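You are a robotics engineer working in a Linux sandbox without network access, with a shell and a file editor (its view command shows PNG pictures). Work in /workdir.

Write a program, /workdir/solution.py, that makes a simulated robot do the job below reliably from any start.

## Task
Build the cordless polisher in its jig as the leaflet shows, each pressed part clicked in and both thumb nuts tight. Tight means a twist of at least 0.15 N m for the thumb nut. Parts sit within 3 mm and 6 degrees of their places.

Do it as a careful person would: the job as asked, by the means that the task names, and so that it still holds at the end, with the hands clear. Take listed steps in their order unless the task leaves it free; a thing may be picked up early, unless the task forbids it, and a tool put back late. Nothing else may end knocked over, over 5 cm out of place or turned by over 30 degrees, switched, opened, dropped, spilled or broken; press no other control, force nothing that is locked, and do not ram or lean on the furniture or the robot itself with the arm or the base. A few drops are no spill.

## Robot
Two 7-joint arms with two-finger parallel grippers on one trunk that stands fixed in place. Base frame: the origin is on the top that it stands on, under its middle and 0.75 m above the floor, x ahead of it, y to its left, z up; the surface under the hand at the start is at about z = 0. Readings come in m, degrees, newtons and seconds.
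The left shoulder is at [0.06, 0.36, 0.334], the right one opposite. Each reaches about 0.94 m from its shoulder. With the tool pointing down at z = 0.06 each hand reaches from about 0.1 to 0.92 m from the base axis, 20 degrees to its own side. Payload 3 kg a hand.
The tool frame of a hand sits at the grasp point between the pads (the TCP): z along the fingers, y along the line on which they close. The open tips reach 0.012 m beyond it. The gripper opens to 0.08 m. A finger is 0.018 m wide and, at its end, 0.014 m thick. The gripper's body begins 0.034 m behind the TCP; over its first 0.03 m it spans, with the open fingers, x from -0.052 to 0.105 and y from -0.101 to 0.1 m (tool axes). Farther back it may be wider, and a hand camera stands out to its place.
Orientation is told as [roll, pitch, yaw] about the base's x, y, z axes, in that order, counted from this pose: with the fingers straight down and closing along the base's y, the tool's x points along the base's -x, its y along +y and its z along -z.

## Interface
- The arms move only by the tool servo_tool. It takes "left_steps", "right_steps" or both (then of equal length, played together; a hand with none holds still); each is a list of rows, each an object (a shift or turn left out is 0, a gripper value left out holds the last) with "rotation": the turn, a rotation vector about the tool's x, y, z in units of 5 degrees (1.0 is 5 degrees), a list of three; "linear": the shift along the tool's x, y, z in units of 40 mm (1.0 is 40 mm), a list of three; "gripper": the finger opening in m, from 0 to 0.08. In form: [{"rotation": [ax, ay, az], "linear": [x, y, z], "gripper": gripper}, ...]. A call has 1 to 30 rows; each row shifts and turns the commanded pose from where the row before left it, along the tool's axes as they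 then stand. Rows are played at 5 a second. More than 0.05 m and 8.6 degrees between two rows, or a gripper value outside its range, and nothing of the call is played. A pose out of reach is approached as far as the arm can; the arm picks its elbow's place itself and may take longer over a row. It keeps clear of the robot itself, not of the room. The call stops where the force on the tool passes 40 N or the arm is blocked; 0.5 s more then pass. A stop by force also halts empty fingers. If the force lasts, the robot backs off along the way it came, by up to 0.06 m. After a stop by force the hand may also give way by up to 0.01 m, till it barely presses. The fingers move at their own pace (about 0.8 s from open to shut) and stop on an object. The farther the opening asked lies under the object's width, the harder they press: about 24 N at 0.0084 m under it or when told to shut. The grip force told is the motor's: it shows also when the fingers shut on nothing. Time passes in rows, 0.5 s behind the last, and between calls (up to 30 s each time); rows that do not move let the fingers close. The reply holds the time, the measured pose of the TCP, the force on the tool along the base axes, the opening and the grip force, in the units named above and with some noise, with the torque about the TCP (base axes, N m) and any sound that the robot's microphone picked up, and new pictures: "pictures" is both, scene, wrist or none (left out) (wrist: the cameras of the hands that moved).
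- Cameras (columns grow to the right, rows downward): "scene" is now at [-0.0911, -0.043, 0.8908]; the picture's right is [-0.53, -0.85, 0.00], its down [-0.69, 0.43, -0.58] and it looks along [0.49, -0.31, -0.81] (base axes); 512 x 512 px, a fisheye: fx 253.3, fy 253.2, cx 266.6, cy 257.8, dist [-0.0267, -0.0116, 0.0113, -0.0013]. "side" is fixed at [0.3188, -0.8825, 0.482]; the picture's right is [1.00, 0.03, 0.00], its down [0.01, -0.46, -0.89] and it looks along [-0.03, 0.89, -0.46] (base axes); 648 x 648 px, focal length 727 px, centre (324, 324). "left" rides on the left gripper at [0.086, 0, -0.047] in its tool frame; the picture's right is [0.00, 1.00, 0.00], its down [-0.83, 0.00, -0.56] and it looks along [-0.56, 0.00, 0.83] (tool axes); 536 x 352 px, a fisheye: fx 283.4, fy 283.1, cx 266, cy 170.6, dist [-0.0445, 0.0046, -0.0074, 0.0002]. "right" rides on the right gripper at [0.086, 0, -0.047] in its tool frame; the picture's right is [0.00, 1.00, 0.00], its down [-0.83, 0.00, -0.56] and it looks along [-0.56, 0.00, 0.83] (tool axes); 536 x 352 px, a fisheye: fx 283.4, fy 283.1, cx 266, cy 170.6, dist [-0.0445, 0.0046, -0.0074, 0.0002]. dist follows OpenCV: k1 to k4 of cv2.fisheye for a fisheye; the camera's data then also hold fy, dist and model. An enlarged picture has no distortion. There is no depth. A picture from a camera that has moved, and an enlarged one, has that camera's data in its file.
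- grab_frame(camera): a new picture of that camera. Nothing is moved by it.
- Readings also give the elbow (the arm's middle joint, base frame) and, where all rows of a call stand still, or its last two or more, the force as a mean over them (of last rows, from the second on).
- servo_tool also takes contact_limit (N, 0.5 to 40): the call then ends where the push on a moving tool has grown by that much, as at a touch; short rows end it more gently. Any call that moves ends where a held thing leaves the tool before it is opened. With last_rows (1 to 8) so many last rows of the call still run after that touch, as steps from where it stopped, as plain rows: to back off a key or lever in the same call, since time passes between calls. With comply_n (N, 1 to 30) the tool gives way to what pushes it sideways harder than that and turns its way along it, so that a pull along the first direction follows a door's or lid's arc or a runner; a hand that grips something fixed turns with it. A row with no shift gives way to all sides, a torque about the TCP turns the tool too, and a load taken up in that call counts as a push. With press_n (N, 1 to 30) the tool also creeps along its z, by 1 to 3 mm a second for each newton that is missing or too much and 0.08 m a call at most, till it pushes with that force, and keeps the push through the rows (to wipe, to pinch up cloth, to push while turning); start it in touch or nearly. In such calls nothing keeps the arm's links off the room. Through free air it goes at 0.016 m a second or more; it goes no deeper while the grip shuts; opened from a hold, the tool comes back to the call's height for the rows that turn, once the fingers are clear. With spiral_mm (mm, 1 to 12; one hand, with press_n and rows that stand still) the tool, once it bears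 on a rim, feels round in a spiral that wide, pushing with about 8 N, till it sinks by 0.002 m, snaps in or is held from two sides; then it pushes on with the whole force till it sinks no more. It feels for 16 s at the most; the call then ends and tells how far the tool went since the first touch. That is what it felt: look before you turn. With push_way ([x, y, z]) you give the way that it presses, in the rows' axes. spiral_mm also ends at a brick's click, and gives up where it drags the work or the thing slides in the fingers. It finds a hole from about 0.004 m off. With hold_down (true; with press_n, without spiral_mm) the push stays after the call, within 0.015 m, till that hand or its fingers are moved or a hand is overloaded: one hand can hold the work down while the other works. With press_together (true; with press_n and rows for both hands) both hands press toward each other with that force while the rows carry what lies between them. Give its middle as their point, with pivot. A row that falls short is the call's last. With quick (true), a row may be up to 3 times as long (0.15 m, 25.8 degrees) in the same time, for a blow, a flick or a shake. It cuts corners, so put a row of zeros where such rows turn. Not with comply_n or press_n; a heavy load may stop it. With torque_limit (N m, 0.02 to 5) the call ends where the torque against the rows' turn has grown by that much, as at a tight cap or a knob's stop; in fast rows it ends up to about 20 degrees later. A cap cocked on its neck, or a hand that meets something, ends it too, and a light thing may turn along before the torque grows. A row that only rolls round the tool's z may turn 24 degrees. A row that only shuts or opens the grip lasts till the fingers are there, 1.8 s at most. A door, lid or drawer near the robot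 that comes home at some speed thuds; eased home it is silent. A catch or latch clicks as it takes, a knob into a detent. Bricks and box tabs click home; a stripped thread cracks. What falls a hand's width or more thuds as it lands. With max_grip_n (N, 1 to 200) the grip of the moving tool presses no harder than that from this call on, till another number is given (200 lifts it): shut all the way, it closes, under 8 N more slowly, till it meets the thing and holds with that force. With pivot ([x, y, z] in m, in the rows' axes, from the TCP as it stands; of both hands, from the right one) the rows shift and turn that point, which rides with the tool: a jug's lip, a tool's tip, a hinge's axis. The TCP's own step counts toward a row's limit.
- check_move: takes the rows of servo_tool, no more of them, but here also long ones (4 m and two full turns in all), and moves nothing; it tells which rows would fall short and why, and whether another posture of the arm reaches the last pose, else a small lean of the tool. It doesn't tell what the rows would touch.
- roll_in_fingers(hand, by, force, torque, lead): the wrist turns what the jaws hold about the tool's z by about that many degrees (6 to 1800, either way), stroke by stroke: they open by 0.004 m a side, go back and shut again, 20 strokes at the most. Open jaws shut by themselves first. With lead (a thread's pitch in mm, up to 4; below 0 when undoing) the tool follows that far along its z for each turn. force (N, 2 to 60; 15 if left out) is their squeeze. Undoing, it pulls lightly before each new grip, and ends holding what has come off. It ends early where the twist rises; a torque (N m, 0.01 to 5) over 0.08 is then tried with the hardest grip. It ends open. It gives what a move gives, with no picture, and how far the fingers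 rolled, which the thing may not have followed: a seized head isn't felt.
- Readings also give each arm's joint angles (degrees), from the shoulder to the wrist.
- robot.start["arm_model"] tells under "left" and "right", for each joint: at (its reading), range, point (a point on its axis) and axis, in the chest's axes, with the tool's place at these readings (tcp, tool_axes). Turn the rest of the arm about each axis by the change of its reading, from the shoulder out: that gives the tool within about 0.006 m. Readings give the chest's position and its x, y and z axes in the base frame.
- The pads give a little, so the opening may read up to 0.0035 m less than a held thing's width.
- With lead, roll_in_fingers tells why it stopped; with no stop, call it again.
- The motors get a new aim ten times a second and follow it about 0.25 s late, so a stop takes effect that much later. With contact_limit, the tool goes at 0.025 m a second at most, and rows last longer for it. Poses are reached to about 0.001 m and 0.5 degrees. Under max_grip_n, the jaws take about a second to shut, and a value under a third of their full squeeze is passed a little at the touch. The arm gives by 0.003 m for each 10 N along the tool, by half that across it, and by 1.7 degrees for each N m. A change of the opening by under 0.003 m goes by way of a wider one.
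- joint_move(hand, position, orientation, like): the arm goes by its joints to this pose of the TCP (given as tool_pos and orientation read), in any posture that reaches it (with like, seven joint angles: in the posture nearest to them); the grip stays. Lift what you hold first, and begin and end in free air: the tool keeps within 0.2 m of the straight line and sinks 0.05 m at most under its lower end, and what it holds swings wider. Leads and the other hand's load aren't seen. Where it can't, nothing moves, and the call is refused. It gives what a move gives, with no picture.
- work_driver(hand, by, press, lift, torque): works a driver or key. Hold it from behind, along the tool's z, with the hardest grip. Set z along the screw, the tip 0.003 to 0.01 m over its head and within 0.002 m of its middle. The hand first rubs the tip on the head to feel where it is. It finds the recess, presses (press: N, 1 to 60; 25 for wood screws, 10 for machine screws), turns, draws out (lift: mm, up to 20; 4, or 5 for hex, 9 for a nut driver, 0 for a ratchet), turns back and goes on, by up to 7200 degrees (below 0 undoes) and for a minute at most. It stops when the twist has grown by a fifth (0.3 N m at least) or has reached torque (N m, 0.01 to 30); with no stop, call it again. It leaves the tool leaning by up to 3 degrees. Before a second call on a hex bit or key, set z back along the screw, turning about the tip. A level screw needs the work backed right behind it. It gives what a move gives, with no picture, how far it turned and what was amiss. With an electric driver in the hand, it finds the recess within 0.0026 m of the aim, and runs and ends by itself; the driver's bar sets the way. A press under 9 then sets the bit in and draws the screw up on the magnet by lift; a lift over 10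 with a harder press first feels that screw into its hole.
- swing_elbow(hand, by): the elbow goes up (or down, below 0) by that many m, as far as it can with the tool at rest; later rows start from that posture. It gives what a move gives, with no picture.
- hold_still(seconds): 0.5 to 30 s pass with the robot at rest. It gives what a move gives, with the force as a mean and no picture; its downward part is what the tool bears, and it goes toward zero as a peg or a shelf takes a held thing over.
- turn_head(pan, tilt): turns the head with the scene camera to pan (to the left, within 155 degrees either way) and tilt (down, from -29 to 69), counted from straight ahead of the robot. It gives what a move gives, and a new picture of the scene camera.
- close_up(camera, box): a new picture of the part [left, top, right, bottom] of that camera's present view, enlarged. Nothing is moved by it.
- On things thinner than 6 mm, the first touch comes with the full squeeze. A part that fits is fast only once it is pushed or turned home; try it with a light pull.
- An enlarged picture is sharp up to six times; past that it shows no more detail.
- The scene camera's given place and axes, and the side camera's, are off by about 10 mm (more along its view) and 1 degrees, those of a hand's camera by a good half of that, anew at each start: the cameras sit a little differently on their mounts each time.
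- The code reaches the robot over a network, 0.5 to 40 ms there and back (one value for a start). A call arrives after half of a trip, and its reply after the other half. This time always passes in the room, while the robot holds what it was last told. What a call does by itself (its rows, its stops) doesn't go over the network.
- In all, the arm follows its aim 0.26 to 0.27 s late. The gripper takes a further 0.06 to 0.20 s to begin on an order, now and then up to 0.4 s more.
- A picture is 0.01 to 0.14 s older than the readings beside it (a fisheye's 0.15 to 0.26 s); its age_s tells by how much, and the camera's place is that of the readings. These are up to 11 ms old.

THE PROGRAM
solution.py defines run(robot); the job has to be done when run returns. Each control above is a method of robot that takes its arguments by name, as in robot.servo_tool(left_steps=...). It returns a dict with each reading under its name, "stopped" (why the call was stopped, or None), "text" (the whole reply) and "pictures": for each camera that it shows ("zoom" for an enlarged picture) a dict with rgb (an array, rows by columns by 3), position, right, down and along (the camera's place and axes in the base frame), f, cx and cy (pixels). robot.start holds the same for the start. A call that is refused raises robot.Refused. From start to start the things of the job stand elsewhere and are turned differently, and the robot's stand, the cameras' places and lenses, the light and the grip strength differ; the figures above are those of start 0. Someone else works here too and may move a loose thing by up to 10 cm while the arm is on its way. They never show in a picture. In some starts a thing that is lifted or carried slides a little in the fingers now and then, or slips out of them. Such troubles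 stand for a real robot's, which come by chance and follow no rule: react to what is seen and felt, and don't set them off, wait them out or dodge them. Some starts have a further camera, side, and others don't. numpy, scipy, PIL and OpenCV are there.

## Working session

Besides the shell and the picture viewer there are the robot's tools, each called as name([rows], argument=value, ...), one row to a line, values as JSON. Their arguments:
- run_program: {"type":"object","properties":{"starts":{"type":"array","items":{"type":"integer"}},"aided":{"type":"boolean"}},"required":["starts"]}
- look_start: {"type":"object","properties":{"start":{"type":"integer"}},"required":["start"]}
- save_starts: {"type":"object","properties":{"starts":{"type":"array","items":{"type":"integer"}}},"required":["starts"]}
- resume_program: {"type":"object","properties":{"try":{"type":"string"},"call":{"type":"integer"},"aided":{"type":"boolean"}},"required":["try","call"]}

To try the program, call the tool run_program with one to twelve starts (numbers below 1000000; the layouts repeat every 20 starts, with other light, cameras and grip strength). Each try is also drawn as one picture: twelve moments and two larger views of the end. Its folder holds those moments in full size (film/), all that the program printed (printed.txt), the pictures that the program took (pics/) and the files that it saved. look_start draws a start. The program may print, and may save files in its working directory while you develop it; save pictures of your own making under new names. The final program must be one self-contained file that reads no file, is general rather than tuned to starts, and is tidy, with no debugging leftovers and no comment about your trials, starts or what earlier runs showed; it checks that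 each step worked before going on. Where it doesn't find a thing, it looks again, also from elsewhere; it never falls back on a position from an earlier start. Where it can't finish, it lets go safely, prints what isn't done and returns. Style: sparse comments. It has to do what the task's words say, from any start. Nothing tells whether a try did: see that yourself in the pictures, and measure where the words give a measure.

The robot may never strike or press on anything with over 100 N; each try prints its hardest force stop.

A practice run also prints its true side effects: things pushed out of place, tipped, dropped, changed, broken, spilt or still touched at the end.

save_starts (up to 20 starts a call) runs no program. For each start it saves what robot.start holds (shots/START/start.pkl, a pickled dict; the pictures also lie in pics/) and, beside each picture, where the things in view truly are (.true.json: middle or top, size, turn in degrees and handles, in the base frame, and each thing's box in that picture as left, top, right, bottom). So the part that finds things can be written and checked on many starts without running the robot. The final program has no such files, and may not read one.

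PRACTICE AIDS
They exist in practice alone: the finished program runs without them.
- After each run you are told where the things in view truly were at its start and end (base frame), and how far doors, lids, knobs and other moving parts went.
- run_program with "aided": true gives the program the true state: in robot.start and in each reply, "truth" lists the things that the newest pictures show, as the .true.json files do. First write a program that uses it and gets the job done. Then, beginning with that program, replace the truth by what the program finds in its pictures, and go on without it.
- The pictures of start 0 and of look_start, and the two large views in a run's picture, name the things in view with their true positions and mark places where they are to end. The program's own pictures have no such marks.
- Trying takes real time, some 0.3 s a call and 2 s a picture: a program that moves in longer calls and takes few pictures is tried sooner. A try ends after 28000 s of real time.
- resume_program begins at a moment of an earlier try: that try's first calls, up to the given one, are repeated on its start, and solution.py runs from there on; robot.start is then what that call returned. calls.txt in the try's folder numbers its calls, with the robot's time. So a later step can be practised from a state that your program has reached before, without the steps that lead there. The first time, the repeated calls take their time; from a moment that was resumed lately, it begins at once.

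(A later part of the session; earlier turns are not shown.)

```bash
cd /workdir; tail -70 runs/034_start11/log.txt | cut -c1-260; ls runs/034_start11/film
```

```text
 351    set down [-0.04 -0.34 -0.3 ] [1.1 0.6 0.8]
 354    TRUE [ 228. -429.   17.] yaw -93.0 tilt 0
 354 RESULT pad True setbacks 2 tumbled 0
 360      cand 0.87 [ 228.46 -429.5     5.97] 0.00 tilt 0.0  
 360      cand 0.87 [ 228.46 -429.5     5.97] 0.00 tilt 0.0  
 360      cand 0.62 [ 227.86 -429.97   27.47] 0.00 tilt 179.2  
 360    hunt [ 228. -431.] 55 0.87 [ 228.46 -429.5     5.97] 0.00 tilt 0.0 TRUE-off [-0.46  0.5  -0.12] yaw -93.0 tilt 0
 360 == speed control call 945
 366    SHORT [ 4.   0.1 -0.9] [-10.7  77.8  84.1 121.3 -82.5  78.8  19.1] ['t: 365.9']
 371    *** heard: thud call 948
 374    plan [90.  0.] [307. 215.  30.] False 50.0 tried 0 room 12.0
 377    inspect [(0.97, '[307.04 214.62   5.8 ] 90.44', 'TRUE-off [-0.04  0.38  0.7 ] yaw -90.0 tilt 0')] [0.97 0.34]
 380    settle 1 [0.34 0.12 1.2 ]
 383    grip [-0.54  0.08  1.2 ] gap 35.2 26.7
 391    TOSS [246.89 192.94  90.  ] [246.32  59.98  -0.  ]
 392 TROUBLE tossed
 394    TRUE [257. 186.  15.] yaw -54.0 tilt 90
 405      cand 0.45 [260.82 193.77   4.55] 68.53 tilt 0.0  
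 405      cand 0.48 [265.06 201.89   7.6 ] 69.16 tilt 27.3  
 414      tumbled search
 414      cand 0.64 [267.45 206.63  20.21] 15.41 tilt 98.9  
 414      cand 0.48 [264.89 201.29   8.84] -110.76 tilt 27.8  
 414      cand 0.47 [266.41 201.06   8.35] -110.40 tilt 28.2  
 414      cand 0.66 [260.15 192.25  28.4 ] 69.25 tilt 152.5 doubt 
 414      cand 0.66 [265.34 205.68  16.09] 38.15 tilt 93.0  
 414      cand 0.52 [261.06 194.14  31.39] -108.26 tilt 171.0 doubt 
 414    hunt [256. 213.] 55 0.64 [267.45 206.63  20.21] 15.41 tilt 98.9 TRUE-off [-1.59 -1.32 -1.89] yaw -54.0 tilt 90
 450      cand 0.48 [263.87 199.29   6.06] 68.09 tilt 19.4  
 461      tumbled search
 461      cand 0.98 [264.97 205.76  14.82] -27.03 tilt 90.0  
 461    hunt [259. 187.] 20 0.98 [264.97 205.76  14.82] -27.03 tilt 90.0 TRUE-off [-0.06  0.24  0.16] yaw -54.0 tilt 90
 461    plan [70.  0.] [260.93 195.53  31.42] True 50.5 tried 0 room 1.4
 488    settle 1 [-0.47 -0.25  0.27]
 491    grip [ 0.37 -1.03 -0.22] gap 34.9 25.9
 491 TROUBLE the speed control has to be turned up
 491    righting [289.   209.89  32.87] [138.11  40.  ] left 50 refused 0
 491    carry [26, 26, 24, 34, 37, 37, 37, 34, 28, 22, 22, 22] x [261. 278. 289.] 1.00
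 501    settle 0 [-0.03 -0.3  -0.16]
 503    set down [ 0.    0.91 -0.07] [-0.4  0.4  1. ]
 506    TRUE [310. 192.  15.] yaw -43.0 tilt 90
 514      cand 0.5 [297.45 204.     7.2 ] 138.58 tilt 23.7  
 514      cand 0.49 [300.92 200.02   1.56] 137.35 tilt 2.4  
 523      tumbled search
 523      cand 0.74 [303.01 196.69  27.8 ] -41.71 tilt 153.2 doubt 
 523      cand 0.56 [303.53 195.14  30.32] -41.34 tilt 154.6 doubt 
 523      cand 0.68 [302.77 196.51  27.72] 137.71 tilt 152.2 doubt 
 523      cand 0.54 [306.73 190.24  42.05] -41.82 tilt 148.5  
 523      cand 0.71 [303.29 196.23  28.69] -42.00 tilt 152.6 doubt 
 523      cand 0.6 [291.66 209.36  16.74] 95.81 tilt 93.2  
 523    hunt [290. 210.] 55 0.6 [291.66 209.36  16.74] 95.81 tilt 93.2 TRUE-off [ 2.82 -2.53 -0.55] yaw -43.0 tilt 90
 571      tumbled search
 571      cand 0.51 [294.8  202.46  12.88] -41.87 tilt 33.1  
 571      cand 0.62 [303.78 196.68  26.78] -42.04 tilt 148.9 doubt 
 571      cand 0.68 [299.53 201.01  24.7 ] -42.32 tilt 166.7 doubt 
 571      cand 0.62 [303.91 196.8   26.81] -42.03 tilt 148.8 doubt 
 571      cand 0.55 [309.46 195.25  36.23] -41.72 tilt 146.0  
 571      cand 0.61 [303.71 196.37  28.33] 141.32 tilt 145.0 doubt 
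 571    hunt [307. 195.] 20 0.55 [309.46 195.25  36.23] -41.72 tilt 146.0 TRUE-off [10.98 -9.2  -3.4 ] yaw -43.0 tilt 90
 609      cand 0.47 [300.18 200.51   1.56] 137.85 tilt 0.0  
 620      tumbled search
 620      cand 0.62 [303.24 196.1   27.68] 137.40 tilt 150.8 doubt 
 620      cand 0.54 [304.41 193.27  32.55] -40.89 tilt 149.7 doubt 
 620      cand 0.62 [300.43 200.09  23.44] -41.66 tilt 172.9 doubt 
 620      cand 0.64 [303.13 196.5   27.22] 137.23 tilt 151.3 doubt 
 620      cand 0.68 [302.89 197.1   26.17] -41.83 tilt 147.2 doubt 
 620      cand 0.64 [301.47 196.72  25.13] 136.95 tilt 147.1 doubt 
 620    hunt [300. 197.] 20 0.47 [300.18 200.51   1.56] 137.85 tilt 0.0 TRUE-off [ 9.82 -8.51 -8.06] yaw -43.0 tilt 90
 620 TROUBLE the speed control was not found
 651    TRUE [310. 192.  15.] yaw -43.0 tilt 90
 651 RESULT speed False setbacks 9 tumbled 1
00_0s.png
01_31s.png
02_58s.png
03_95s.png
04_128s.png
05_177s.png
06_212s.png
07_279s.png
08_374s.png
09_506s.png
10_601s.png
11_653s.png
```

```bash
cd /workdir; cat dev/kin.py; cat /tmp/mock.py; cat /tmp/t_plan.py; grep -n -i -A6 "leaflet\|side effect" runs/034_start11/printed.txt | head -30
```

```text
import numpy as np, pickle
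from scipy.spatial.transform import Rotation as Rot
from scipy.optimize import least_squares
S=pickle.load(open('/workdir/shots/0/start.pkl','rb'))
DOWN=np.diag([-1.,1,-1])
def fk(hand,q,pts=False):
    m=S['arm_model'][hand]
    R=np.eye(3);t=np.zeros(3);P=[]
    for i in range(7):
        a=np.array(m['axis'][i]);a/=np.linalg.norm(a);p=np.array(m['point'][i])
        P.append(R@p+t+[0,0,.334])
        Ri=Rot.from_rotvec(a*np.radians(q[i]-m['at'][i])).as_matrix()
        t=R@(p-Ri@p)+t;R=R@Ri
    pos=R@np.array(m['tcp'])+t+[0,0,.334];A=R@np.array(m['tool_axes']).T
    return (pos,A,P) if pts else (pos,A)
def ik(hand,p,rpy,n=30,seed=0):
    m=S['arm_model'][hand];rg=np.array(m['range'])
    T=Rot.from_euler('xyz',rpy,degrees=True).as_matrix()@DOWN
    rng=np.random.default_rng(seed);out=[]
    def f(q):
        pos,A=fk(hand,q)
        return np.r_[(pos-p)*100,Rot.from_matrix(A@T.T).as_rotvec()*30]
    for k in range(n):
        r=least_squares(f,rng.uniform(rg[:,0]+1,rg[:,1]-1),bounds=(rg[:,0],rg[:,1]),max_nfev=60)
        if r.cost<1e-4: out.append(r.x)
    return out
if __name__=='__main__':
    np.set_printoptions(suppress=True,precision=2,linewidth=200)
    for hand,p,y in [('right',[.23,-.43,.02],0),('left',[.23,-.43,.02],-90),('left',[.227,.355,.018],0),('right',[.227,.355,.018],90),('right',[.23,-.345,.025],0)]:
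        print(hand,p,y)
        for q in ik(hand,np.array(p),[0,0,y],20): print('  ',q.round(0),fk(hand,q,True)[2][3])
import sys,os,time; os.chdir('/tmp'); sys.path.insert(0,'/workdir/dev')
import sol; from sol import *
sol.log=lambda *a: print('     ',*a)
TRUE=dict(bearing=[(307,155)],spindle=[(232,155)],bush=[(227,215)],motor=[(227,280)],ring=[(227,355)],speed=[(307,215)],switch=[(307,270)],battery=[(302,355)],wheel=[(209,60)],button=[(209,-120)],nut=[(227,-210),(227,-265)],plate=[(230,-345)],pad=[(230,-430)],lid=[(316,-327)])
class R: start=dict(pictures=dict(left=None,right=None))
class MArm(Arm):
    tool=None; gap=20
    def reaches(self,goals): return all(330<np.hypot(*(apply(T,[0,0,-210])[:2]-self.foot))<800 for T in goals[-1:])
def mockjob(kind):
    job=Job(R); job.arms=[MArm(job.link,h) for h in ('left','right')]; job.housing=flat([272,-30,6],90)
    for k,ps in TRUE.items(): job.sightings[k]=[(.95,flat([*p,6],90)) for p in ps]
    job.homes={k:job.wanted(k) for k in SHAPES}
    step=next(s for s in STEPS if s.kind==kind); job.done=STEPS[:STEPS.index(step)]
    job.fixtures=[flat([232,155,6])]*(kind!='bearing'); job.sightings[kind].pop(0)
    return job,step
exec(open('/tmp/mock.py').read())
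import pickle
G=pickle.load(open('/workdir/dev/drops.pkl','rb')); TR=pickle.load(open('/workdir/dev/drops_T.pkl','rb'))
for i,T in sorted(TR.items()):
    k=G[i]['kind']; sh=SHAPES[k]
    if sh.reversible and tilt(T)>90: T=flipped(sh,T)
    if not tumbled(k,T): continue
    job,step=mockjob(k); print(i,k,T[:3,3].round(),round(tilt(T)))
    for arm in job.arms_for(T[:3,3]):
        job.arm=arm; arm.tool=arm.over_work(200); t0=time.time(); ch=job.plan(step,T); t1=time.time()
        if ch:
            arm.tool=ch[0]; arm.gap=ch[1]-12; job.held=np.linalg.inv(ch[0])@T; g=job.righting_pose(step); print('      ',arm.hand,'%.1fs %.1fs'%(t1-t0,time.time()-t1),'' if g is not None else 'NO SPOT'); break
    else: print('      NO GRASP')
```

```bash
cd /workdir; sed -n 1,330p dev/p1_vision.py
```

```text
"""Builds the cordless polisher. Lengths are in mm and angles in degrees, in the base frame."""
import time
from bisect import bisect
from dataclasses import dataclass
from itertools import islice, permutations, product

import cv2
import numpy as np
from scipy.spatial.transform import Rotation as Rot

UP = np.array([0.0, 0.0, 1.0])
DOWN = np.diag([-1.0, 1.0, -1.0])
CAMERA_AT = np.array([86.0, 0.0, -47.0])
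CAMERA_AXES = np.array([[0, 1, 0], [-0.8262, 0, -0.5633], [-0.5633, 0, 0.8262]]).T


# ---------------------------------------------------------------- geometry

def rot(axes, angles):
    return Rot.from_euler(axes, angles, degrees=True).as_matrix()


def pose(position, axes=np.eye(3)):
    T = np.eye(4)
    T[:3, :3], T[:3, 3] = axes, position
    return T


def flat(position, yaw=0.0):
    return pose(position, rot('z', yaw))


def apply(T, points):
    return np.asarray(points, float) @ T[:3, :3].T + T[:3, 3]


def moved(T, shift):
    return pose(T[:3, 3] + shift, T[:3, :3])


def at_height(T, z):
    return moved(T, (z - T[2, 3]) * UP)


def tilt(T):
    return np.degrees(np.arccos(np.clip(T[2, 2], -1, 1)))


def heading(T):
    return np.degrees(np.arctan2(T[1, 0], T[0, 0]))


def spacing(points, place):
    """Distances as seen from above."""
    return np.hypot(*(points - place)[..., :2].T)


def nudged(T, x, axes=np.eye(3)):
    turn = Rot.from_rotvec(axes @ np.radians(x[3:6])).as_matrix()
    return pose(T[:3, 3] + axes @ x[:3], turn @ T[:3, :3])


def wrap(angle, period=360):
    return (angle + period / 2) % period - period / 2


def outline(length, width, corner, z, u=0.0):
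    """A rounded rectangle, counter-clockwise."""
    a = np.radians(np.linspace(0, 90, 13) + np.arange(0, 360, 90)[:, None])
    mid = np.array([[1, 1], [-1, 1], [-1, -1], [1, -1]]) * [length / 2 - corner, width / 2 - corner]
    x, y = mid[:, :1] + corner * np.cos(a), mid[:, 1:] + corner * np.sin(a)
    return np.c_[x.ravel() + u, y.ravel(), np.full(a.size, float(z))]


def circle(radius, z, u=0.0):
    return outline(2 * radius, 2 * radius, radius, z, u)


def lathe(*profile, u=0.0):
    return np.vstack([circle(r, z, u) for r, z in profile])


def block(length, width, height, corner, fillet):
    levels = [(fillet, 0), (0.3 * fillet, 0.3 * fillet), (0, fillet)]
    levels += [(inset, height - z) for inset, z in levels]
    return np.vstack([outline(length - 2 * i, width - 2 * i, max(corner - i, 0.01), z) for i, z in levels])


def trace(loop, step=None, count=None, measure=None):
    """Evenly spaced points and directions along a closed line."""
    measure = loop if measure is None else measure
    lengths = np.linalg.norm(np.roll(measure, -1, 0) - measure, axis=1)
    ends = np.cumsum(lengths)
    count = count or max(20, int(ends[-1] / step))
    at = (np.arange(count) + 0.5) * ends[-1] / count
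    i = np.searchsorted(ends, at)
    side = (np.roll(loop, -1, 0) - loop)[i]
    points = loop[i] + side * (1 - (ends[i] - at) / lengths[i])[:, None]
    return np.c_[points, side / np.linalg.norm(side, axis=1)[:, None]]


def fill(length, width, z, u=0.0, step=2.0):
    x, y = (np.linspace(-s / 2, s / 2, int(s / step) + 2) for s in (length, width))
    return np.array([[a + u, b, z] for a in x for b in y])


def within(corners, points):
    """Which points lie inside a convex polygon."""
    sides, to = np.roll(corners, -1, 0) - corners, points[:, None] - corners
    return (sides[:, 0] * to[..., 1] > sides[:, 1] * to[..., 0]).all(1)


def band(inner, outer, z):
    return np.vstack([trace(circle(r, z), count=24)[:, :3] for r in np.linspace(inner, outer, 3)])


# ---------------------------------------------------------------- what things look like

class Shape:
    """Convex solids give silhouettes, lines are sharp edges, rims and face serve the coarse search."""

    def __init__(self, solids=(), lines=(), rims=(), face=None, colour=None, period=0, reversible=False, tint=None,
                 pin=False, gear=None):
        self.solids, self.face, self.colour, self.period, self.tint = solids, face, colour, period, tint
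        self.reversible, self.pin, self.gear = reversible, pin, gear
        self.height = max((solid[:, 2].max() for solid in solids), default=0)
        if reversible:
            lines = [*lines, *(line * [1, 1, 0] for line in lines)]
        step = 3.0 if tint is not None else 1.5
        self.lines = np.vstack([trace(line, step) for line in lines] + [np.zeros((0, 6))])
        self.rims = [trace(rim, 1.0) for rim in rims]

    def edges(self, view, T):
        """Points and directions of the edges that a camera sees. Lines at height 0 are on the underside."""
        eye, z = (view.camera - T)[:3, 3] @ T[:3, 2], self.lines[:, 2]
        found, hulls = [self.lines[np.where(z > 0, eye > z, eye < 0)]], []
        for solid in sorted(self.solids, key=lambda solid: abs(np.clip(eye, solid[0, 2], solid[:, 2].max()) - eye)):
            uv = view.project(apply(T, solid))
            hull = cv2.convexHull(uv.astype(np.float32), returnPoints=False)[:, 0]
            count = int(np.clip(np.ptp(solid, axis=0).sum() * 1.3, 40, 200))
            edges = trace(solid[hull], count=count, measure=uv[hull])
            for corners, level in hulls:
                if abs(level - solid[0, 2]) > 1:
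                    edges = edges[~within(corners, view.project(apply(T, edges[:, :3])))]
            hulls.append((uv[hull], solid[0, 2]))
            if solid is not self.gear:
                found.append(edges[edges[:, 2] > solid[0, 2] + 0.1] if self.pin else edges)
        return np.vstack(found)


POCKETS = {'motor': (63, 44, 28), 'speed': (0, 18, 36), 'switch': (-27, 16, 24), 'battery': (-78, 68, 38)}
SPINDLE_U, STUD_US = 110.0, (31.0, -124.0)
HOLES = [(SPINDLE_U, 4.6), (STUD_US[0], 3.45), (0.0, 3.45), (-27.0, 3.45), (STUD_US[1], 3.45)]
RIM_Z, FLOOR_Z, LID_Z, STUD_Z = 13.0, 4.0, 37.0, 47.1


def housing_shape():
    """The wall tops of the lower shell; each line has its brighter side on the left."""
    lines = [outline(274.4, 56.4, 13, RIM_Z), outline(267.6, 49.3, 9, RIM_Z - 0.3)[::-1],
             circle(16.5, 10, SPINDLE_U), circle(13.25, 10, SPINDLE_U)[::-1]]
    for u, length, width in POCKETS.values():
        lines += [outline(length + 5.7, width + 5.7, 0.1, 11, u),
                  outline(length + 0.85, width + 0.85, 0.1, 11, u)[::-1]]
    return Shape(lines=lines, period=360, tint=np.array([1.0, 0.0, -0.4]))


def can(radius, start, end):
    """A lying cylinder with flats above and below."""
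    a = np.radians(np.arange(0, 360, 7.5))
    return np.vstack([np.c_[a * 0 + u, radius * np.cos(a), np.clip(11 + radius * np.sin(a), 0.2, 21.8)]
                      for u in (start, end)])


def rod(radius, bottom, top, end_radius, chamfer):
    return lathe((radius, bottom), (radius, top - chamfer), (end_radius, top))


def pin_shape(radius, bottom, top, end_radius, chamfer):
    return Shape([rod(radius, bottom, top, end_radius, chamfer)], [circle(end_radius, top)], pin=True)


HOUSING = housing_shape()
SPINDLE_PIN = pin_shape(4, 50, 62.3, 2.45, 1.3)
STUD_PIN = pin_shape(3, 38, STUD_Z, 1.95, 2)
STEM_PIN = pin_shape(2.8, 38, 47, 2.1, 0.7)
PLATE_PIN = Shape([lathe((24.9, 65), (24.9, 71.2)), rod(3.9, 71, 77, 2.9, 1)])
GEAR, PINION = lathe((13.4, 11), (13.4, 15.9)), can(3.4, 24, 31.8)
HOLE = Shape(rims=[circle(3.7, 24)], face=band(0.5, 2.2, 24), colour='black')
SHAPES = {
    'bearing': Shape([lathe((13, 0), (13, 11.1))], [circle(r, 11.1) for r in (11, 8.7, 6.85)],
                     [circle(r, 11) for r in (13, 11, 8.8, 6.9)], band(7.5, 12.5, 11), 'grey', reversible=True),
    'spindle': Shape([rod(4, 15.9, 58, 2.45, 1.3), GEAR, lathe((5.5, 0), (6.5, 1), (6.5, 11))], [circle(2.45, 58)],
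                     [circle(12.6, 16), circle(3.8, 57.5)], band(6, 11, 16), 'brass', gear=GEAR),
    'bush': Shape([lathe((9, 0), (9, 11.8))], [circle(4.35, 11.8), circle(9, 11.8)], [circle(9, 12), circle(4.4, 12)],
                  band(5.3, 8.2, 12), 'white', reversible=True),
    'motor': Shape([can(13.9, -21.7, 21.6), can(13.75, -21.7, -15.5), PINION], [outline(37.1, 19.6, 0.1, 21.8, 3.05)],
                   [outline(37.1, 19.6, 0.1, 21.8, 3.05), outline(6.2, 19, 0.1, 21.8, -18.6)],
                   fill(2.5, 13, 21.8, -18.8), 'black', 360, reversible=True, gear=PINION),
    'switch': Shape([block(15.9, 23.8, 19.9, 1, 0.85), rod(2.8, 20, 43, 2.1, 0.7)], [], [outline(16, 24, 0.8, 19.7)],
                    fill(13, 21, 20), 'black', 180),
    'speed': Shape([block(17.9, 35.8, 22, 1.1, 1), rod(2.8, 22, 43, 2.1, 0.7)], [], [outline(18, 36, 0.8, 21.7)],
                   fill(15, 33, 22), 'green', 180),
    'battery': Shape([block(67.6, 37.7, 19.8, 2.9, 2.1)], [], [outline(67.2, 37.2, 2.5, 19.2)],
                     fill(64, 34, 20, step=4), 'blue', 180, reversible=True),
    'lid': Shape([block(274, 56, 24, 12.7, 0.5)], [circle(r, 24, u) for u, r in HOLES], [],
                 fill(250, 44, 24, step=10), 'black', 360),
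    'nut': Shape([rod(9.75, 0, 12.1, 9.25, 0.5)], [circle(3.3, 12.1)], [circle(9.5, 12), circle(3.2, 12)],
                 band(4.2, 8.5, 12), 'brass', reversible=True),
    'button': Shape([rod(8.4, 0.3, 12.4, 6.8, 1.5)], [circle(6.8, 12.4), circle(3.2, 0), circle(8.4, 0)],
                    [circle(8.2, 11)], band(1.5, 6.2, 12), 'red'),
    'wheel': Shape([rod(8, 0.2, 11, 7.05, 2.1)], [circle(3.2, 0)], [circle(7.5, 10.5)], band(1.5, 6, 11), 'yellow'),
    'ring': Shape([lathe((16, 0), (16, 12))], [circle(4.3, 12), circle(16, 12)], [circle(16, 12), circle(4.3, 12)],
                  band(6, 14.5, 12), 'grey', reversible=True),
    'plate': Shape([lathe((24.9, 15.1), (24.9, 21.2)), rod(3.9, 21, 27, 2.9, 1), lathe((11, 0), (11, 15))],
                   [circle(4.3, 0)], [circle(25, 21)], band(8, 23, 21), 'blue'),
    'pad': Shape([lathe((25.5, 0), (25.5, 8), (27.9, 18.5), (25.1, 22.3))],
                 [circle(25.1, 22.3), circle(4.3, 0), circle(25.5, 0)], [circle(27.5, 19)], band(5, 24, 22), 'yellow'),
}
HUES = {'red': (0, 14), 'orange': (21, 10), 'brass': (43, 15), 'yellow': (50, 12), 'green': (125, 35),
        'blue': (220, 25)}


def likeness(rgb, colour):
    """How well colours (1 = the mat) match a named colour, from 0 to 1."""
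    hue, saturation, value = np.moveaxis(cv2.cvtColor(rgb.astype(np.float32), cv2.COLOR_RGB2HSV), -1, 0)
    if colour in HUES:
        middle, spread = HUES[colour]
        glare = np.clip((value - 1.25) / 0.15, 0, 1) * (saturation < 0.3)
        tinted = np.clip((saturation - 0.12) / 0.25, 0, 1) * np.clip(2 - abs(wrap(hue - middle)) / spread * 1.3, 0, 1)
        return np.maximum(tinted, 0.45 * glare * (colour == 'brass'))
    plain = np.clip((0.42 - saturation * np.minimum(1, value / 0.4)) / 0.2, 0, 1)
    if colour == 'black':
        return plain * np.clip((0.85 - value) / 0.3, 0, 1)
    return plain * np.clip((value - 0.6) / 0.4, 0, 1) if colour == 'white' else plain


# ---------------------------------------------------------------- pictures

def sample(image, uv):
    uv = np.clip(uv, -5, 5000).astype(np.float32)
    return cv2.remap(image, uv[..., 0], uv[..., 1], cv2.INTER_LINEAR, borderMode=cv2.BORDER_REPLICATE)


def to_pixels(lens, d):
    x, y, z = d[..., 0], d[..., 1], d[..., 2]
    if lens.get('model') == 'fisheye':
        r = np.hypot(x, y) + 1e-9
        t = np.arctan2(r, z)
        scale = t * (1 + sum(k * t ** (2 * i + 2) for i, k in enumerate(lens['dist']))) / r
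    else:
        scale = 1 / np.maximum(z, 1.0)
    return np.stack([lens['cx'] + lens['f'] * scale * x, lens['cy'] + lens.get('fy', lens['f']) * scale * y], -1)


class View:
    """A picture with its camera. `mount` corrects the camera's place and axes, `white` is the mat's colour."""

    def __init__(self, picture, tcp=None, mount=np.zeros(6), white=None):
        self.lens = picture
        axes = Rot.from_matrix(np.stack([picture[k] for k in ('right', 'down', 'along')], 1)).as_matrix()
        self.tool = None if tcp is None else pose(tcp, axes @ CAMERA_AXES.T)
        self.given = pose(np.array(picture['position']) * 1000 if tcp is None else apply(self.tool, CAMERA_AT), axes)
        self.remount(mount)
        self.white = white
        self.image = cv2.GaussianBlur(np.sqrt(picture['rgb'].astype(np.float32) / 255), (0, 0), 1.0)
        self.noise = float(np.median(np.linalg.norm(np.diff(self.image, axis=1), axis=2)))

    def remount(self, mount):
        self.camera = nudged(self.given, mount, self.given[:3, :3])

    def project(self, points):
        return to_pixels(self.lens, (points - self.camera[:3, 3]) @ self.camera[:3, :3])

    def holds(self, uv, margin=2):
        return ((uv > margin) & (uv < np.array(self.image.shape[1::-1]) - 1 - margin)).all(-1)

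    def scale(self, point):
        return self.lens['f'] / max((point - self.camera[:3, 3]) @ self.camera[:3, 2], 20)

    def colours(self, points):
        uv = self.project(points)
        uv = uv[self.holds(uv)]
        return sample(self.image, uv[None])[0] ** 2 if len(uv) else np.zeros((0, 3))

    def share(self, points, colour):
        rgb = self.colours(points)
        return float(likeness(rgb[None] / self.white, colour).mean()) if len(rgb) else 0.0

    def plan(self, corner, size, z, density):
        """The picture laid flat on the plane at height z, and where it has data."""
        x, y = np.meshgrid(corner[0] + np.arange(size) / density, corner[1] + np.arange(size) / density)
        uv = self.project(np.stack([x, y, np.full_like(x, z)], -1))
        blur = 0.4 * self.scale(np.r_[corner + size / density / 2, z]) / density
        image = cv2.GaussianBlur(self.image, (0, 0), min(blur, 4)) if blur > 1 else self.image
        return sample(image, uv), self.holds(uv).astype(np.float32)


# ---------------------------------------------------------------- fitting shapes to edges

class Match:
    """For each edge point of a shape, the nearest picture edge across it."""

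    def __init__(self, view, shape, T, reach):
        edges = shape.edges(view, T)
        self.view, self.scale = view, view.scale(T[:3, 3] + 10 * T[:3, 2])
        reach = max(reach * self.scale, 2.0)
        uv = view.project(apply(T, edges[:, :3]))
        inside = view.holds(uv, reach + 2)
        self.seen = inside.mean()
        self.points, uv = edges[inside, :3], uv[inside]
        along = view.project(apply(T, self.points + 0.1 * edges[inside, 3:])) - uv
        along /= np.linalg.norm(along, axis=1, keepdims=True) + 1e-12
        self.normal = along[:, ::-1] * [1, -1]
        self.target, self.weight = uv, np.zeros(len(uv))
        if not len(uv):
            return
        s = np.arange(-np.ceil(reach) - 1, np.ceil(reach) + 1.01, 0.5)
        line = uv[:, None] + s[None, :, None] * self.normal[:, None]
        strip = sum(sample(view.image, line + k * along[:, None]) for k in (-2, 0, 2)) / 3
        slope, s = strip[:, 2:] - strip[:, :-2], s[1:-1]
        slope = np.linalg.norm(slope, axis=2) if shape.tint is None else slope @ shape.tint
        a, b, c = slope[:, :-2], slope[:, 1:-1], slope[:, 2:]
        merit = ((b >= a) & (b > c)) * np.sqrt(np.maximum(b, 0)) * np.exp(-0.5 * (s[1:-1] / (0.6 * reach)) ** 2)
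        best = np.arange(len(uv)), merit.argmax(1)
        a, b, c = a[best], b[best], c[best]
        shift = s[1:-1][best[1]] + 0.25 * (a - c) / np.minimum(a - 2 * b + c, -1e-9)
        self.weight = (merit[best] > 0) * np.clip(b / (2 * view.noise + 0.003) - 0.7, 0, 1)
        self.target = uv + np.where(self.weight > 0, shift, 0)[:, None] * self.normal

    def errors(self, T):
```

```bash
cd /workdir; sed -n 330,620p dev/p1_vision.py
```

```text
    def errors(self, T):
        """Distances from the edges, in units of what a good fit may leave."""
        off = ((self.view.project(apply(T, self.points)) - self.target) * self.normal).sum(1)
        return off / np.hypot(0.5, 0.12 * self.scale)

    def fit(self):
        return self.weight.sum() / max(len(self.weight), 1) * self.seen

    def support(self, T):
        return self.weight * np.clip(2.5 - abs(self.errors(T)), 0, 1)


def solve(errors, weights, x, spread, soft):
    """A few robust Gauss-Newton steps; `spread` is how far each parameter is expected to lie from zero."""
    free = np.flatnonzero(spread)
    prior = np.diag(1.0 / np.asarray(spread, float)[free] ** 2)
    x = x.copy()
    for _ in range(3):
        e = errors(x)
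        J = np.stack([(errors(x + 0.01 * np.eye(len(x))[i]) - e) / 0.01 for i in free], 1)
        w = weights / (1 + (e / soft) ** 2)
        x[free] -= np.linalg.solve(J.T @ (J * w[:, None]) + prior, J.T @ (w * e) + prior @ x[free])
    return x


def fit(views, shape, T, spread, reaches=(2.5, 1.8, 1.2, 0.8, 0.5, 0.5), axes=np.eye(3)):
    """Moves a shape onto the edges in the views. Gives its pose and the share of its edges that were found."""
    x = np.zeros(6)
    for reach in reaches:
        matches = [Match(view, shape, nudged(T, x, axes), reach) for view in views]
        if max(m.seen for m in matches) < 0.15:
            return T, 0.0
        x = solve(lambda x: np.concatenate([m.errors(nudged(T, x, axes)) for m in matches]),
                  np.concatenate([m.weight for m in matches]), x, spread, 1 + 2 * (reach - 0.5))
    T = nudged(T, x, axes)
    return T, float(np.concatenate([m.support(T) for m in matches]).mean())


def calibrate(views, poses, z=None):
    """Finds a hand camera's mount together with the housing, from the housing's pose in each single view."""
    T = flat(np.mean([p[:3, 3] for p in poses], 0), heading(poses[0]))
    T[2, 3] = T[2, 3] if z is None else z
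    x, spread = np.zeros(12), [6, 6, 6, 0.8, 0.8, 0.8, 50, 50, 8 * (z is None), 0, 0, 20]
    for view in views:
        view.remount(x[:6])
    for reach in (0.8, 1.5, 1.0, 0.7, 0.5, 0.5):
        matches = [Match(view, HOUSING, p, reach) for view, p in zip(views, poses)]

        def errors(x):
            for view in views:
                view.remount(x[:6])
            return np.concatenate([m.errors(nudged(T, x[6:])) for m in matches])
        for soft in (1000, 5, 1) if not x.any() else (1,):
            x = solve(errors, np.concatenate([m.weight for m in matches]), x, spread, soft)
        errors(x)
        poses = [nudged(T, x[6:])] * len(views)
    return x[:6], poses[0], [float(m.support(poses[0]).mean()) for m in matches]


# ---------------------------------------------------------------- searching

def stamp(offsets, values, half):
    kernel = np.zeros((2 * half + 1, 2 * half + 1), np.float32)
    i, j = np.round(offsets).astype(int).T + half
    np.add.at(kernel, (j, i), values)
    return kernel


def peaks(score, count, apart):
    tops = score == cv2.dilate(score, np.ones((apart, apart), np.uint8))
    j, i = np.nonzero(tops & (score > 0))
    order = np.argsort(-score[j, i])[:count]
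    return zip(j[order], i[order])


def edge_field(image, valid=1.0):
    """Each pixel's edge direction, doubled so that either contrast counts the same."""
    gx, gy = (cv2.Sobel(image, -1, *d, scale=0.125) for d in ((1, 0), (0, 1)))
    gain = valid / ((gx * gx + gy * gy).sum(2) + 0.02 ** 2)
    return (gy * gy - gx * gx).sum(2) * gain, -2 * (gx * gy).sum(2) * gain


def gather(field, offsets, values):
    """For each pixel, the weighted sum of a field at the given offsets from it."""
    kernel = stamp(offsets, values, int(abs(offsets).max()) + 1)
    return cv2.filter2D(field, -1, kernel, borderType=cv2.BORDER_CONSTANT)


def gather_edges(field, offsets, directions):
    twice = 2 * np.arctan2(directions[:, 1], directions[:, 0])
    return (gather(field[0], offsets, np.cos(twice)) + gather(field[1], offsets, np.sin(twice))) / len(offsets)


def scan(view, shape, middle, reach, count=4):
    """Likely poses of a part standing within reach of `middle`, at that height, best first."""
    radius = max(np.hypot(*rim[:, :2].T).max() for rim in shape.rims)
    density = 1.5 if reach < 50 or radius < 20 and not shape.period else 0.8
    size = int(2 * (reach + radius) * density)
    corner = middle[:2] - size / density / 2
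    fields = {z: edge_field(*view.plan(corner, size, middle[2] + z, density)) for z in {rim[0, 2] for rim in shape.rims}}
    image, valid = view.plan(corner, size, middle[2] + shape.face[0, 2], density)
    colour = likeness(image ** 2 / view.white, shape.colour) * valid
    best, best_yaw = np.zeros((size, size), np.float32), np.zeros((size, size))
    for yaw in np.arange(0, shape.period, min(10, 120 / radius / density)) if shape.period else [0.0]:
        turn = rot('z', -yaw)[:2, :2] * density
        score = np.mean([gather_edges(fields[rim[0, 2]], rim[:, :2] @ turn, rim[:, 3:5] @ turn) for rim in shape.rims], 0)
        score *= 0.15 + gather(colour, shape.face[:, :2] @ turn, 1 / len(shape.face))
        best_yaw[score > best] = yaw
        best = np.maximum(best, score)
    return [flat(np.r_[corner + np.array([i, j]) / density, middle[2]], best_yaw[j, i])
            for j, i in peaks(best, count, 9)]


def turnings(shape):
    """All the ways in which a part can lie, some 15 to 20 degrees apart."""
    count = 110 if shape.period else 180
    spins = np.arange(0, shape.period, 20) if shape.period else [0]
    return rot('ZYZ', [(137.5 * i, np.degrees(np.arccos(1 - 2 * i / count)), spin)
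                       for i in np.arange(count // (1 + shape.reversible)) + 0.5 for spin in spins])


def outline_scores(view, shape, middle, places):
    """How well each of a part's turnings, as it would look at `middle`, suits the picture round each of the places."""
    centre, origin = shape.height / 2 * UP, view.project(middle)
    size = np.linalg.norm(np.vstack(shape.solids) - centre, axis=1).max()
    density = np.clip(15 / size, 0.6, 1.2)

    def offsets(points):
        return (view.project(points) - origin) * density / view.scale(middle)
    half = int(abs(offsets(places)).max() + 1.5 * size * density)
    uv = origin + np.stack(np.meshgrid(*[np.arange(-half, half + 1)] * 2), -1) * view.scale(middle) / density
    image = sample(cv2.GaussianBlur(view.image, (0, 0), 0.4 * view.scale(middle) / density), uv)
    cos, sin = (cv2.GaussianBlur(f, (0, 0), 0.6).ravel() for f in edge_field(image, view.holds(uv)))
    suit = np.concatenate([cos * np.cos(a) + sin * np.sin(a) for a in np.arange(16) * np.pi / 8]).astype(np.float32)
    colour, stride = likeness(image ** 2 / view.white, shape.colour).ravel(), [1, 2 * half + 1]
    pixels, order = np.unique((np.rint(offsets(places)).astype(int) + half) @ stride, return_inverse=True)
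    scores = []
    for axes in turnings(shape):
        T = pose(middle - axes @ centre, axes)
        edges, face = (points[::len(points) // count + 1] for points, count in ((shape.edges(view, T), 90), (shape.face, 20)))
        at, ahead, face = (offsets(apply(T, p)) for p in (edges[:, :3], edges[:, :3] + 0.1 * edges[:, 3:], face))
        bins = np.rint(np.arctan2(*(ahead - at).T[::-1]) * 16 / np.pi).astype(int) % 16
        score = suit[(bins * len(cos) + np.rint(at).astype(int) @ stride)[:, None] + pixels].mean(0)
        score *= 0.15 + colour[(np.rint(face).astype(int) @ stride)[:, None] + pixels].mean(0)
        scores.append(np.sqrt(np.maximum(score, 0)).astype(np.float16))
    return np.array(scores), order


def lattice(middle, reach, step):
    sides = [np.arange(-r, r + 0.1, step) for r in reach]
    return middle + np.stack(np.meshgrid(*sides), -1).reshape(-1, 3)


def tumbled_guesses(views, shape, middle, reach):
    """Place by place, the likeliest first: poses in any orientation whose outline and colour show in all the views."""
    places = lattice(middle, (reach, reach, 34), 2)
    total = sum(scores.max(0)[order].astype(float) for scores, order in
                (outline_scores(view, shape, middle, places) for view in views))
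    for _ in range(6):
        spot = places[total.argmax()]
        total[np.linalg.norm(places - spot, axis=1) < 10] = 0
        about = lattice(spot, (6, 6, 6), 1.5)
        joint = sum(scores[:, order].astype(np.float32) for scores, order in
                    (outline_scores(view, shape, spot, about) for view in views))
        best = np.argsort(-joint.max(1))[:10]
        yield [pose(about[joint[n].argmax()] - axes[:, 2] * shape.height / 2, axes)
               for n, axes in zip(best, turnings(shape)[best])]


def lid_guesses(view, middle, reach):
    """Poses of the top shell that put its holes on dark spots."""
    spots = np.array([T[:3, 3] for T in scan(view, HOLE, middle, reach + 130, 14)]).reshape(-1, 3)
    holes = np.array([[u, 0, 0] for u, _ in HOLES])
    guesses = []
    for a, b in permutations(spots, 2):
        for i, j in ((0, 1), (1, 2), (2, 3), (1, 3), (3, 4)):
            span = holes[i, 0] - holes[j, 0]
            if abs(np.linalg.norm(a - b) - span) < 1 + 0.04 * span:
                way = (a - b) / np.linalg.norm(a - b)
                T = flat((a + b - way * (holes[i, 0] + holes[j, 0])) / 2, np.degrees(np.arctan2(way[1], way[0])))
                off = np.linalg.norm(apply(T, holes)[:, None] - spots, axis=2).min(1)
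                guesses.append((np.clip(1.3 - off / 4, 0, 1).sum() + view.share(apply(T, SHAPES['lid'].face), 'black'), T))
    return [T for _, T in sorted(guesses, key=lambda g: -g[0])[:4]]


def appearance(view, kind, T):
    """How well the colours at a pose suit a part."""
    shape = SHAPES[kind]
    suit = min(1.0, view.share(apply(T, shape.face), shape.colour) / 0.5)
    if kind == 'motor':
        top = apply(T, fill(30, 12, 22, 4))
        suit *= view.share(top, 'grey') - 0.5 * view.share(top, 'black')
    return suit


def best_of(found):
    return max(found, key=lambda f: f[0])


def flipped(shape, T):
    return T @ pose(shape.height * UP, rot('x', 180))


def find(view, kind, middle, reach, expected=None):
    """Candidates for a part near `middle` as (merit, pose), best first."""
    shape = SHAPES[kind]
    guesses = lid_guesses(view, middle, reach) if kind == 'lid' else scan(view, shape, middle, reach)
    found = []
    for T in guesses + ([] if expected is None else [expected]):
        if appearance(view, kind, T) > 0.3:
            T, support = fit([view], shape, T, [5, 5, 0, 0, 0, 8 if shape.period else 0])
            seen = Match(view, shape, T, 0.5).seen
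            found.append((support * appearance(view, kind, T) * min(1, seen / (0.5 if kind == 'lid' else 0.95)), T))
    return sorted(found, key=lambda f: -f[0])


def find_in_space(views, kind, middles, reach, expected=()):
    """Candidates for a part that may stand at any height and lean, from two views, as (merit, pose)."""
    shape, found = SHAPES[kind], []
    top, turn = shape.face[0, 2] * UP, 8 * bool(shape.period)

    def promising(poses, count):
        rated = [(min(appearance(view, kind, T) * Match(view, shape, T, 1.5).fit() for view in views), T) for T in poses]
        return sorted(rated, key=lambda start: -start[0])[:count]

    def judged(T, lean):
        T, support = fit(views, shape, T, [5, 5, 5, lean, lean, turn])
        return support * min(appearance(view, kind, T) for view in views), T
    starts = promising(expected, 2)
    for view, middle in product(views, middles):
        for T in lid_guesses(view, middle, reach) if kind == 'lid' else scan(view, shape, middle, reach):
            ray = T[:3, 3] + top - view.camera[:3, 3]
            starts += promising([moved(T, ray * rise / ray[2]) for rise in range(-9, 19, 3)], 1)
    for _, T in sorted(starts, key=lambda start: -start[0])[:10]:
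        tries = [judged(T, 0), judged(T, 10)]
        if max(merit for merit, _ in tries + found) < 0.8:
            leans = [rot('ZY', [a, 22]) @ rot('z', -a) for a in range(0, 360, 60)]
            tries += [judged(pose(T[:3, 3] + top - lean @ top, lean @ T[:3, :3]), 10) for lean in leans]
        found.append(max(tries, key=lambda t: t[0] + 0.04 * (tilt(t[1]) < 0.1)))
    if found and kind in ('button', 'wheel', 'pad'):
        found.append(judged(flipped(shape, best_of(found)[1]), 10))
    return found


def find_tumbled(views, kind, middle, reach):
    """Place by place, the best (merit, pose) of a part that may lie anyhow."""
    shape = SHAPES[kind]
    for guesses in tumbled_guesses(views, shape, middle, reach):
        fits = [fit(views, shape, T, [5, 5, 5, 15, 15, 15], (3, 2.2, 1.6, 1.2, 0.8, 0.5, 0.5)) for T in guesses]
        merit, T = best_of((support * min(appearance(view, kind, T) for view in views), T) for T, support in fits)
        merit *= 1.35 if kind == 'motor' else 1  # its bright can shows few edges
        yield merit, flipped(shape, T) if shape.reversible and tilt(T) > 90 else T


def find_housing(view, guess, reach=35, density=1.2):
    """The housing's pose in one view of a hand camera, trying both ends, and how well it fits."""
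    size, half = int(2 * (145 + reach) * density), int(145 * density)
    corner = guess[:2, 3] - size / density / 2
    lines, tries = HOUSING.lines, []
    for dz in (-12, -6, 0, 6, 12):
        image, valid = view.plan(corner, size, guess[2, 3] + 12 + dz, density)
        gx, gy = (np.tanh(cv2.Sobel((image @ HOUSING.tint).astype(np.float32), -1, *d) * 4) * valid
                  for d in ((1, 0), (0, 1)))
        for yaw in heading(guess) + np.r_[-4.5:4.6:1.5, 175.5:184.6:1.5]:
            turn = rot('z', -yaw)[:2, :2]
            tx, ty = (lines[:, 3:5] @ turn).T
            score = sum(cv2.matchTemplate(g, stamp(lines[:, :2] @ turn * density, v, half), cv2.TM_CCORR)
                        for g, v in ((gx, -ty), (gy, tx)))
            _, top, _, at = cv2.minMaxLoc(score)
            tries.append((top, flat(np.r_[corner + (np.array(at) + half) / density, guess[2, 3] + dz], yaw)))
    fits = [fit([view], HOUSING, T, [5, 5, 8, 1, 1, 3], (1.8, 1.5, 1.2, 0.8, 0.5))
            for _, T in sorted(tries, key=lambda t: -t[0])[:3]]
    return max(fits, key=lambda f: f[1])


def spot_housing(view):
    """The rough pose of the long orange shell in a head picture, or None."""
    corner, density = np.array([0.0, -500.0]), 0.5
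    image, valid = view.plan(corner, 500, 17, density)
    rgb = image ** 2
    mask = (likeness(rgb / np.median(rgb, axis=(0, 1)) * np.median(rgb), 'orange') * valid > 0.75).astype(np.uint8)
    mask = cv2.morphologyEx(mask, cv2.MORPH_CLOSE, np.ones((3, 3), np.uint8))
    found = []
    for contour in cv2.findContours(mask, cv2.RETR_EXTERNAL, cv2.CHAIN_APPROX_SIMPLE)[0]:
        middle, sides, angle = cv2.minAreaRect(contour)
        misfit = abs(max(sides) / density - 278) / 40 + abs(min(sides) / density - 62) / 25
        if misfit < 1.3 and cv2.contourArea(contour) > 0.65 * sides[0] * sides[1]:
            found.append((misfit, flat(np.r_[corner + np.array(middle) / density, 5], angle + 90 * (sides[0] < sides[1]))))
    return min(found, key=lambda f: f[0])[1] if found else None
```

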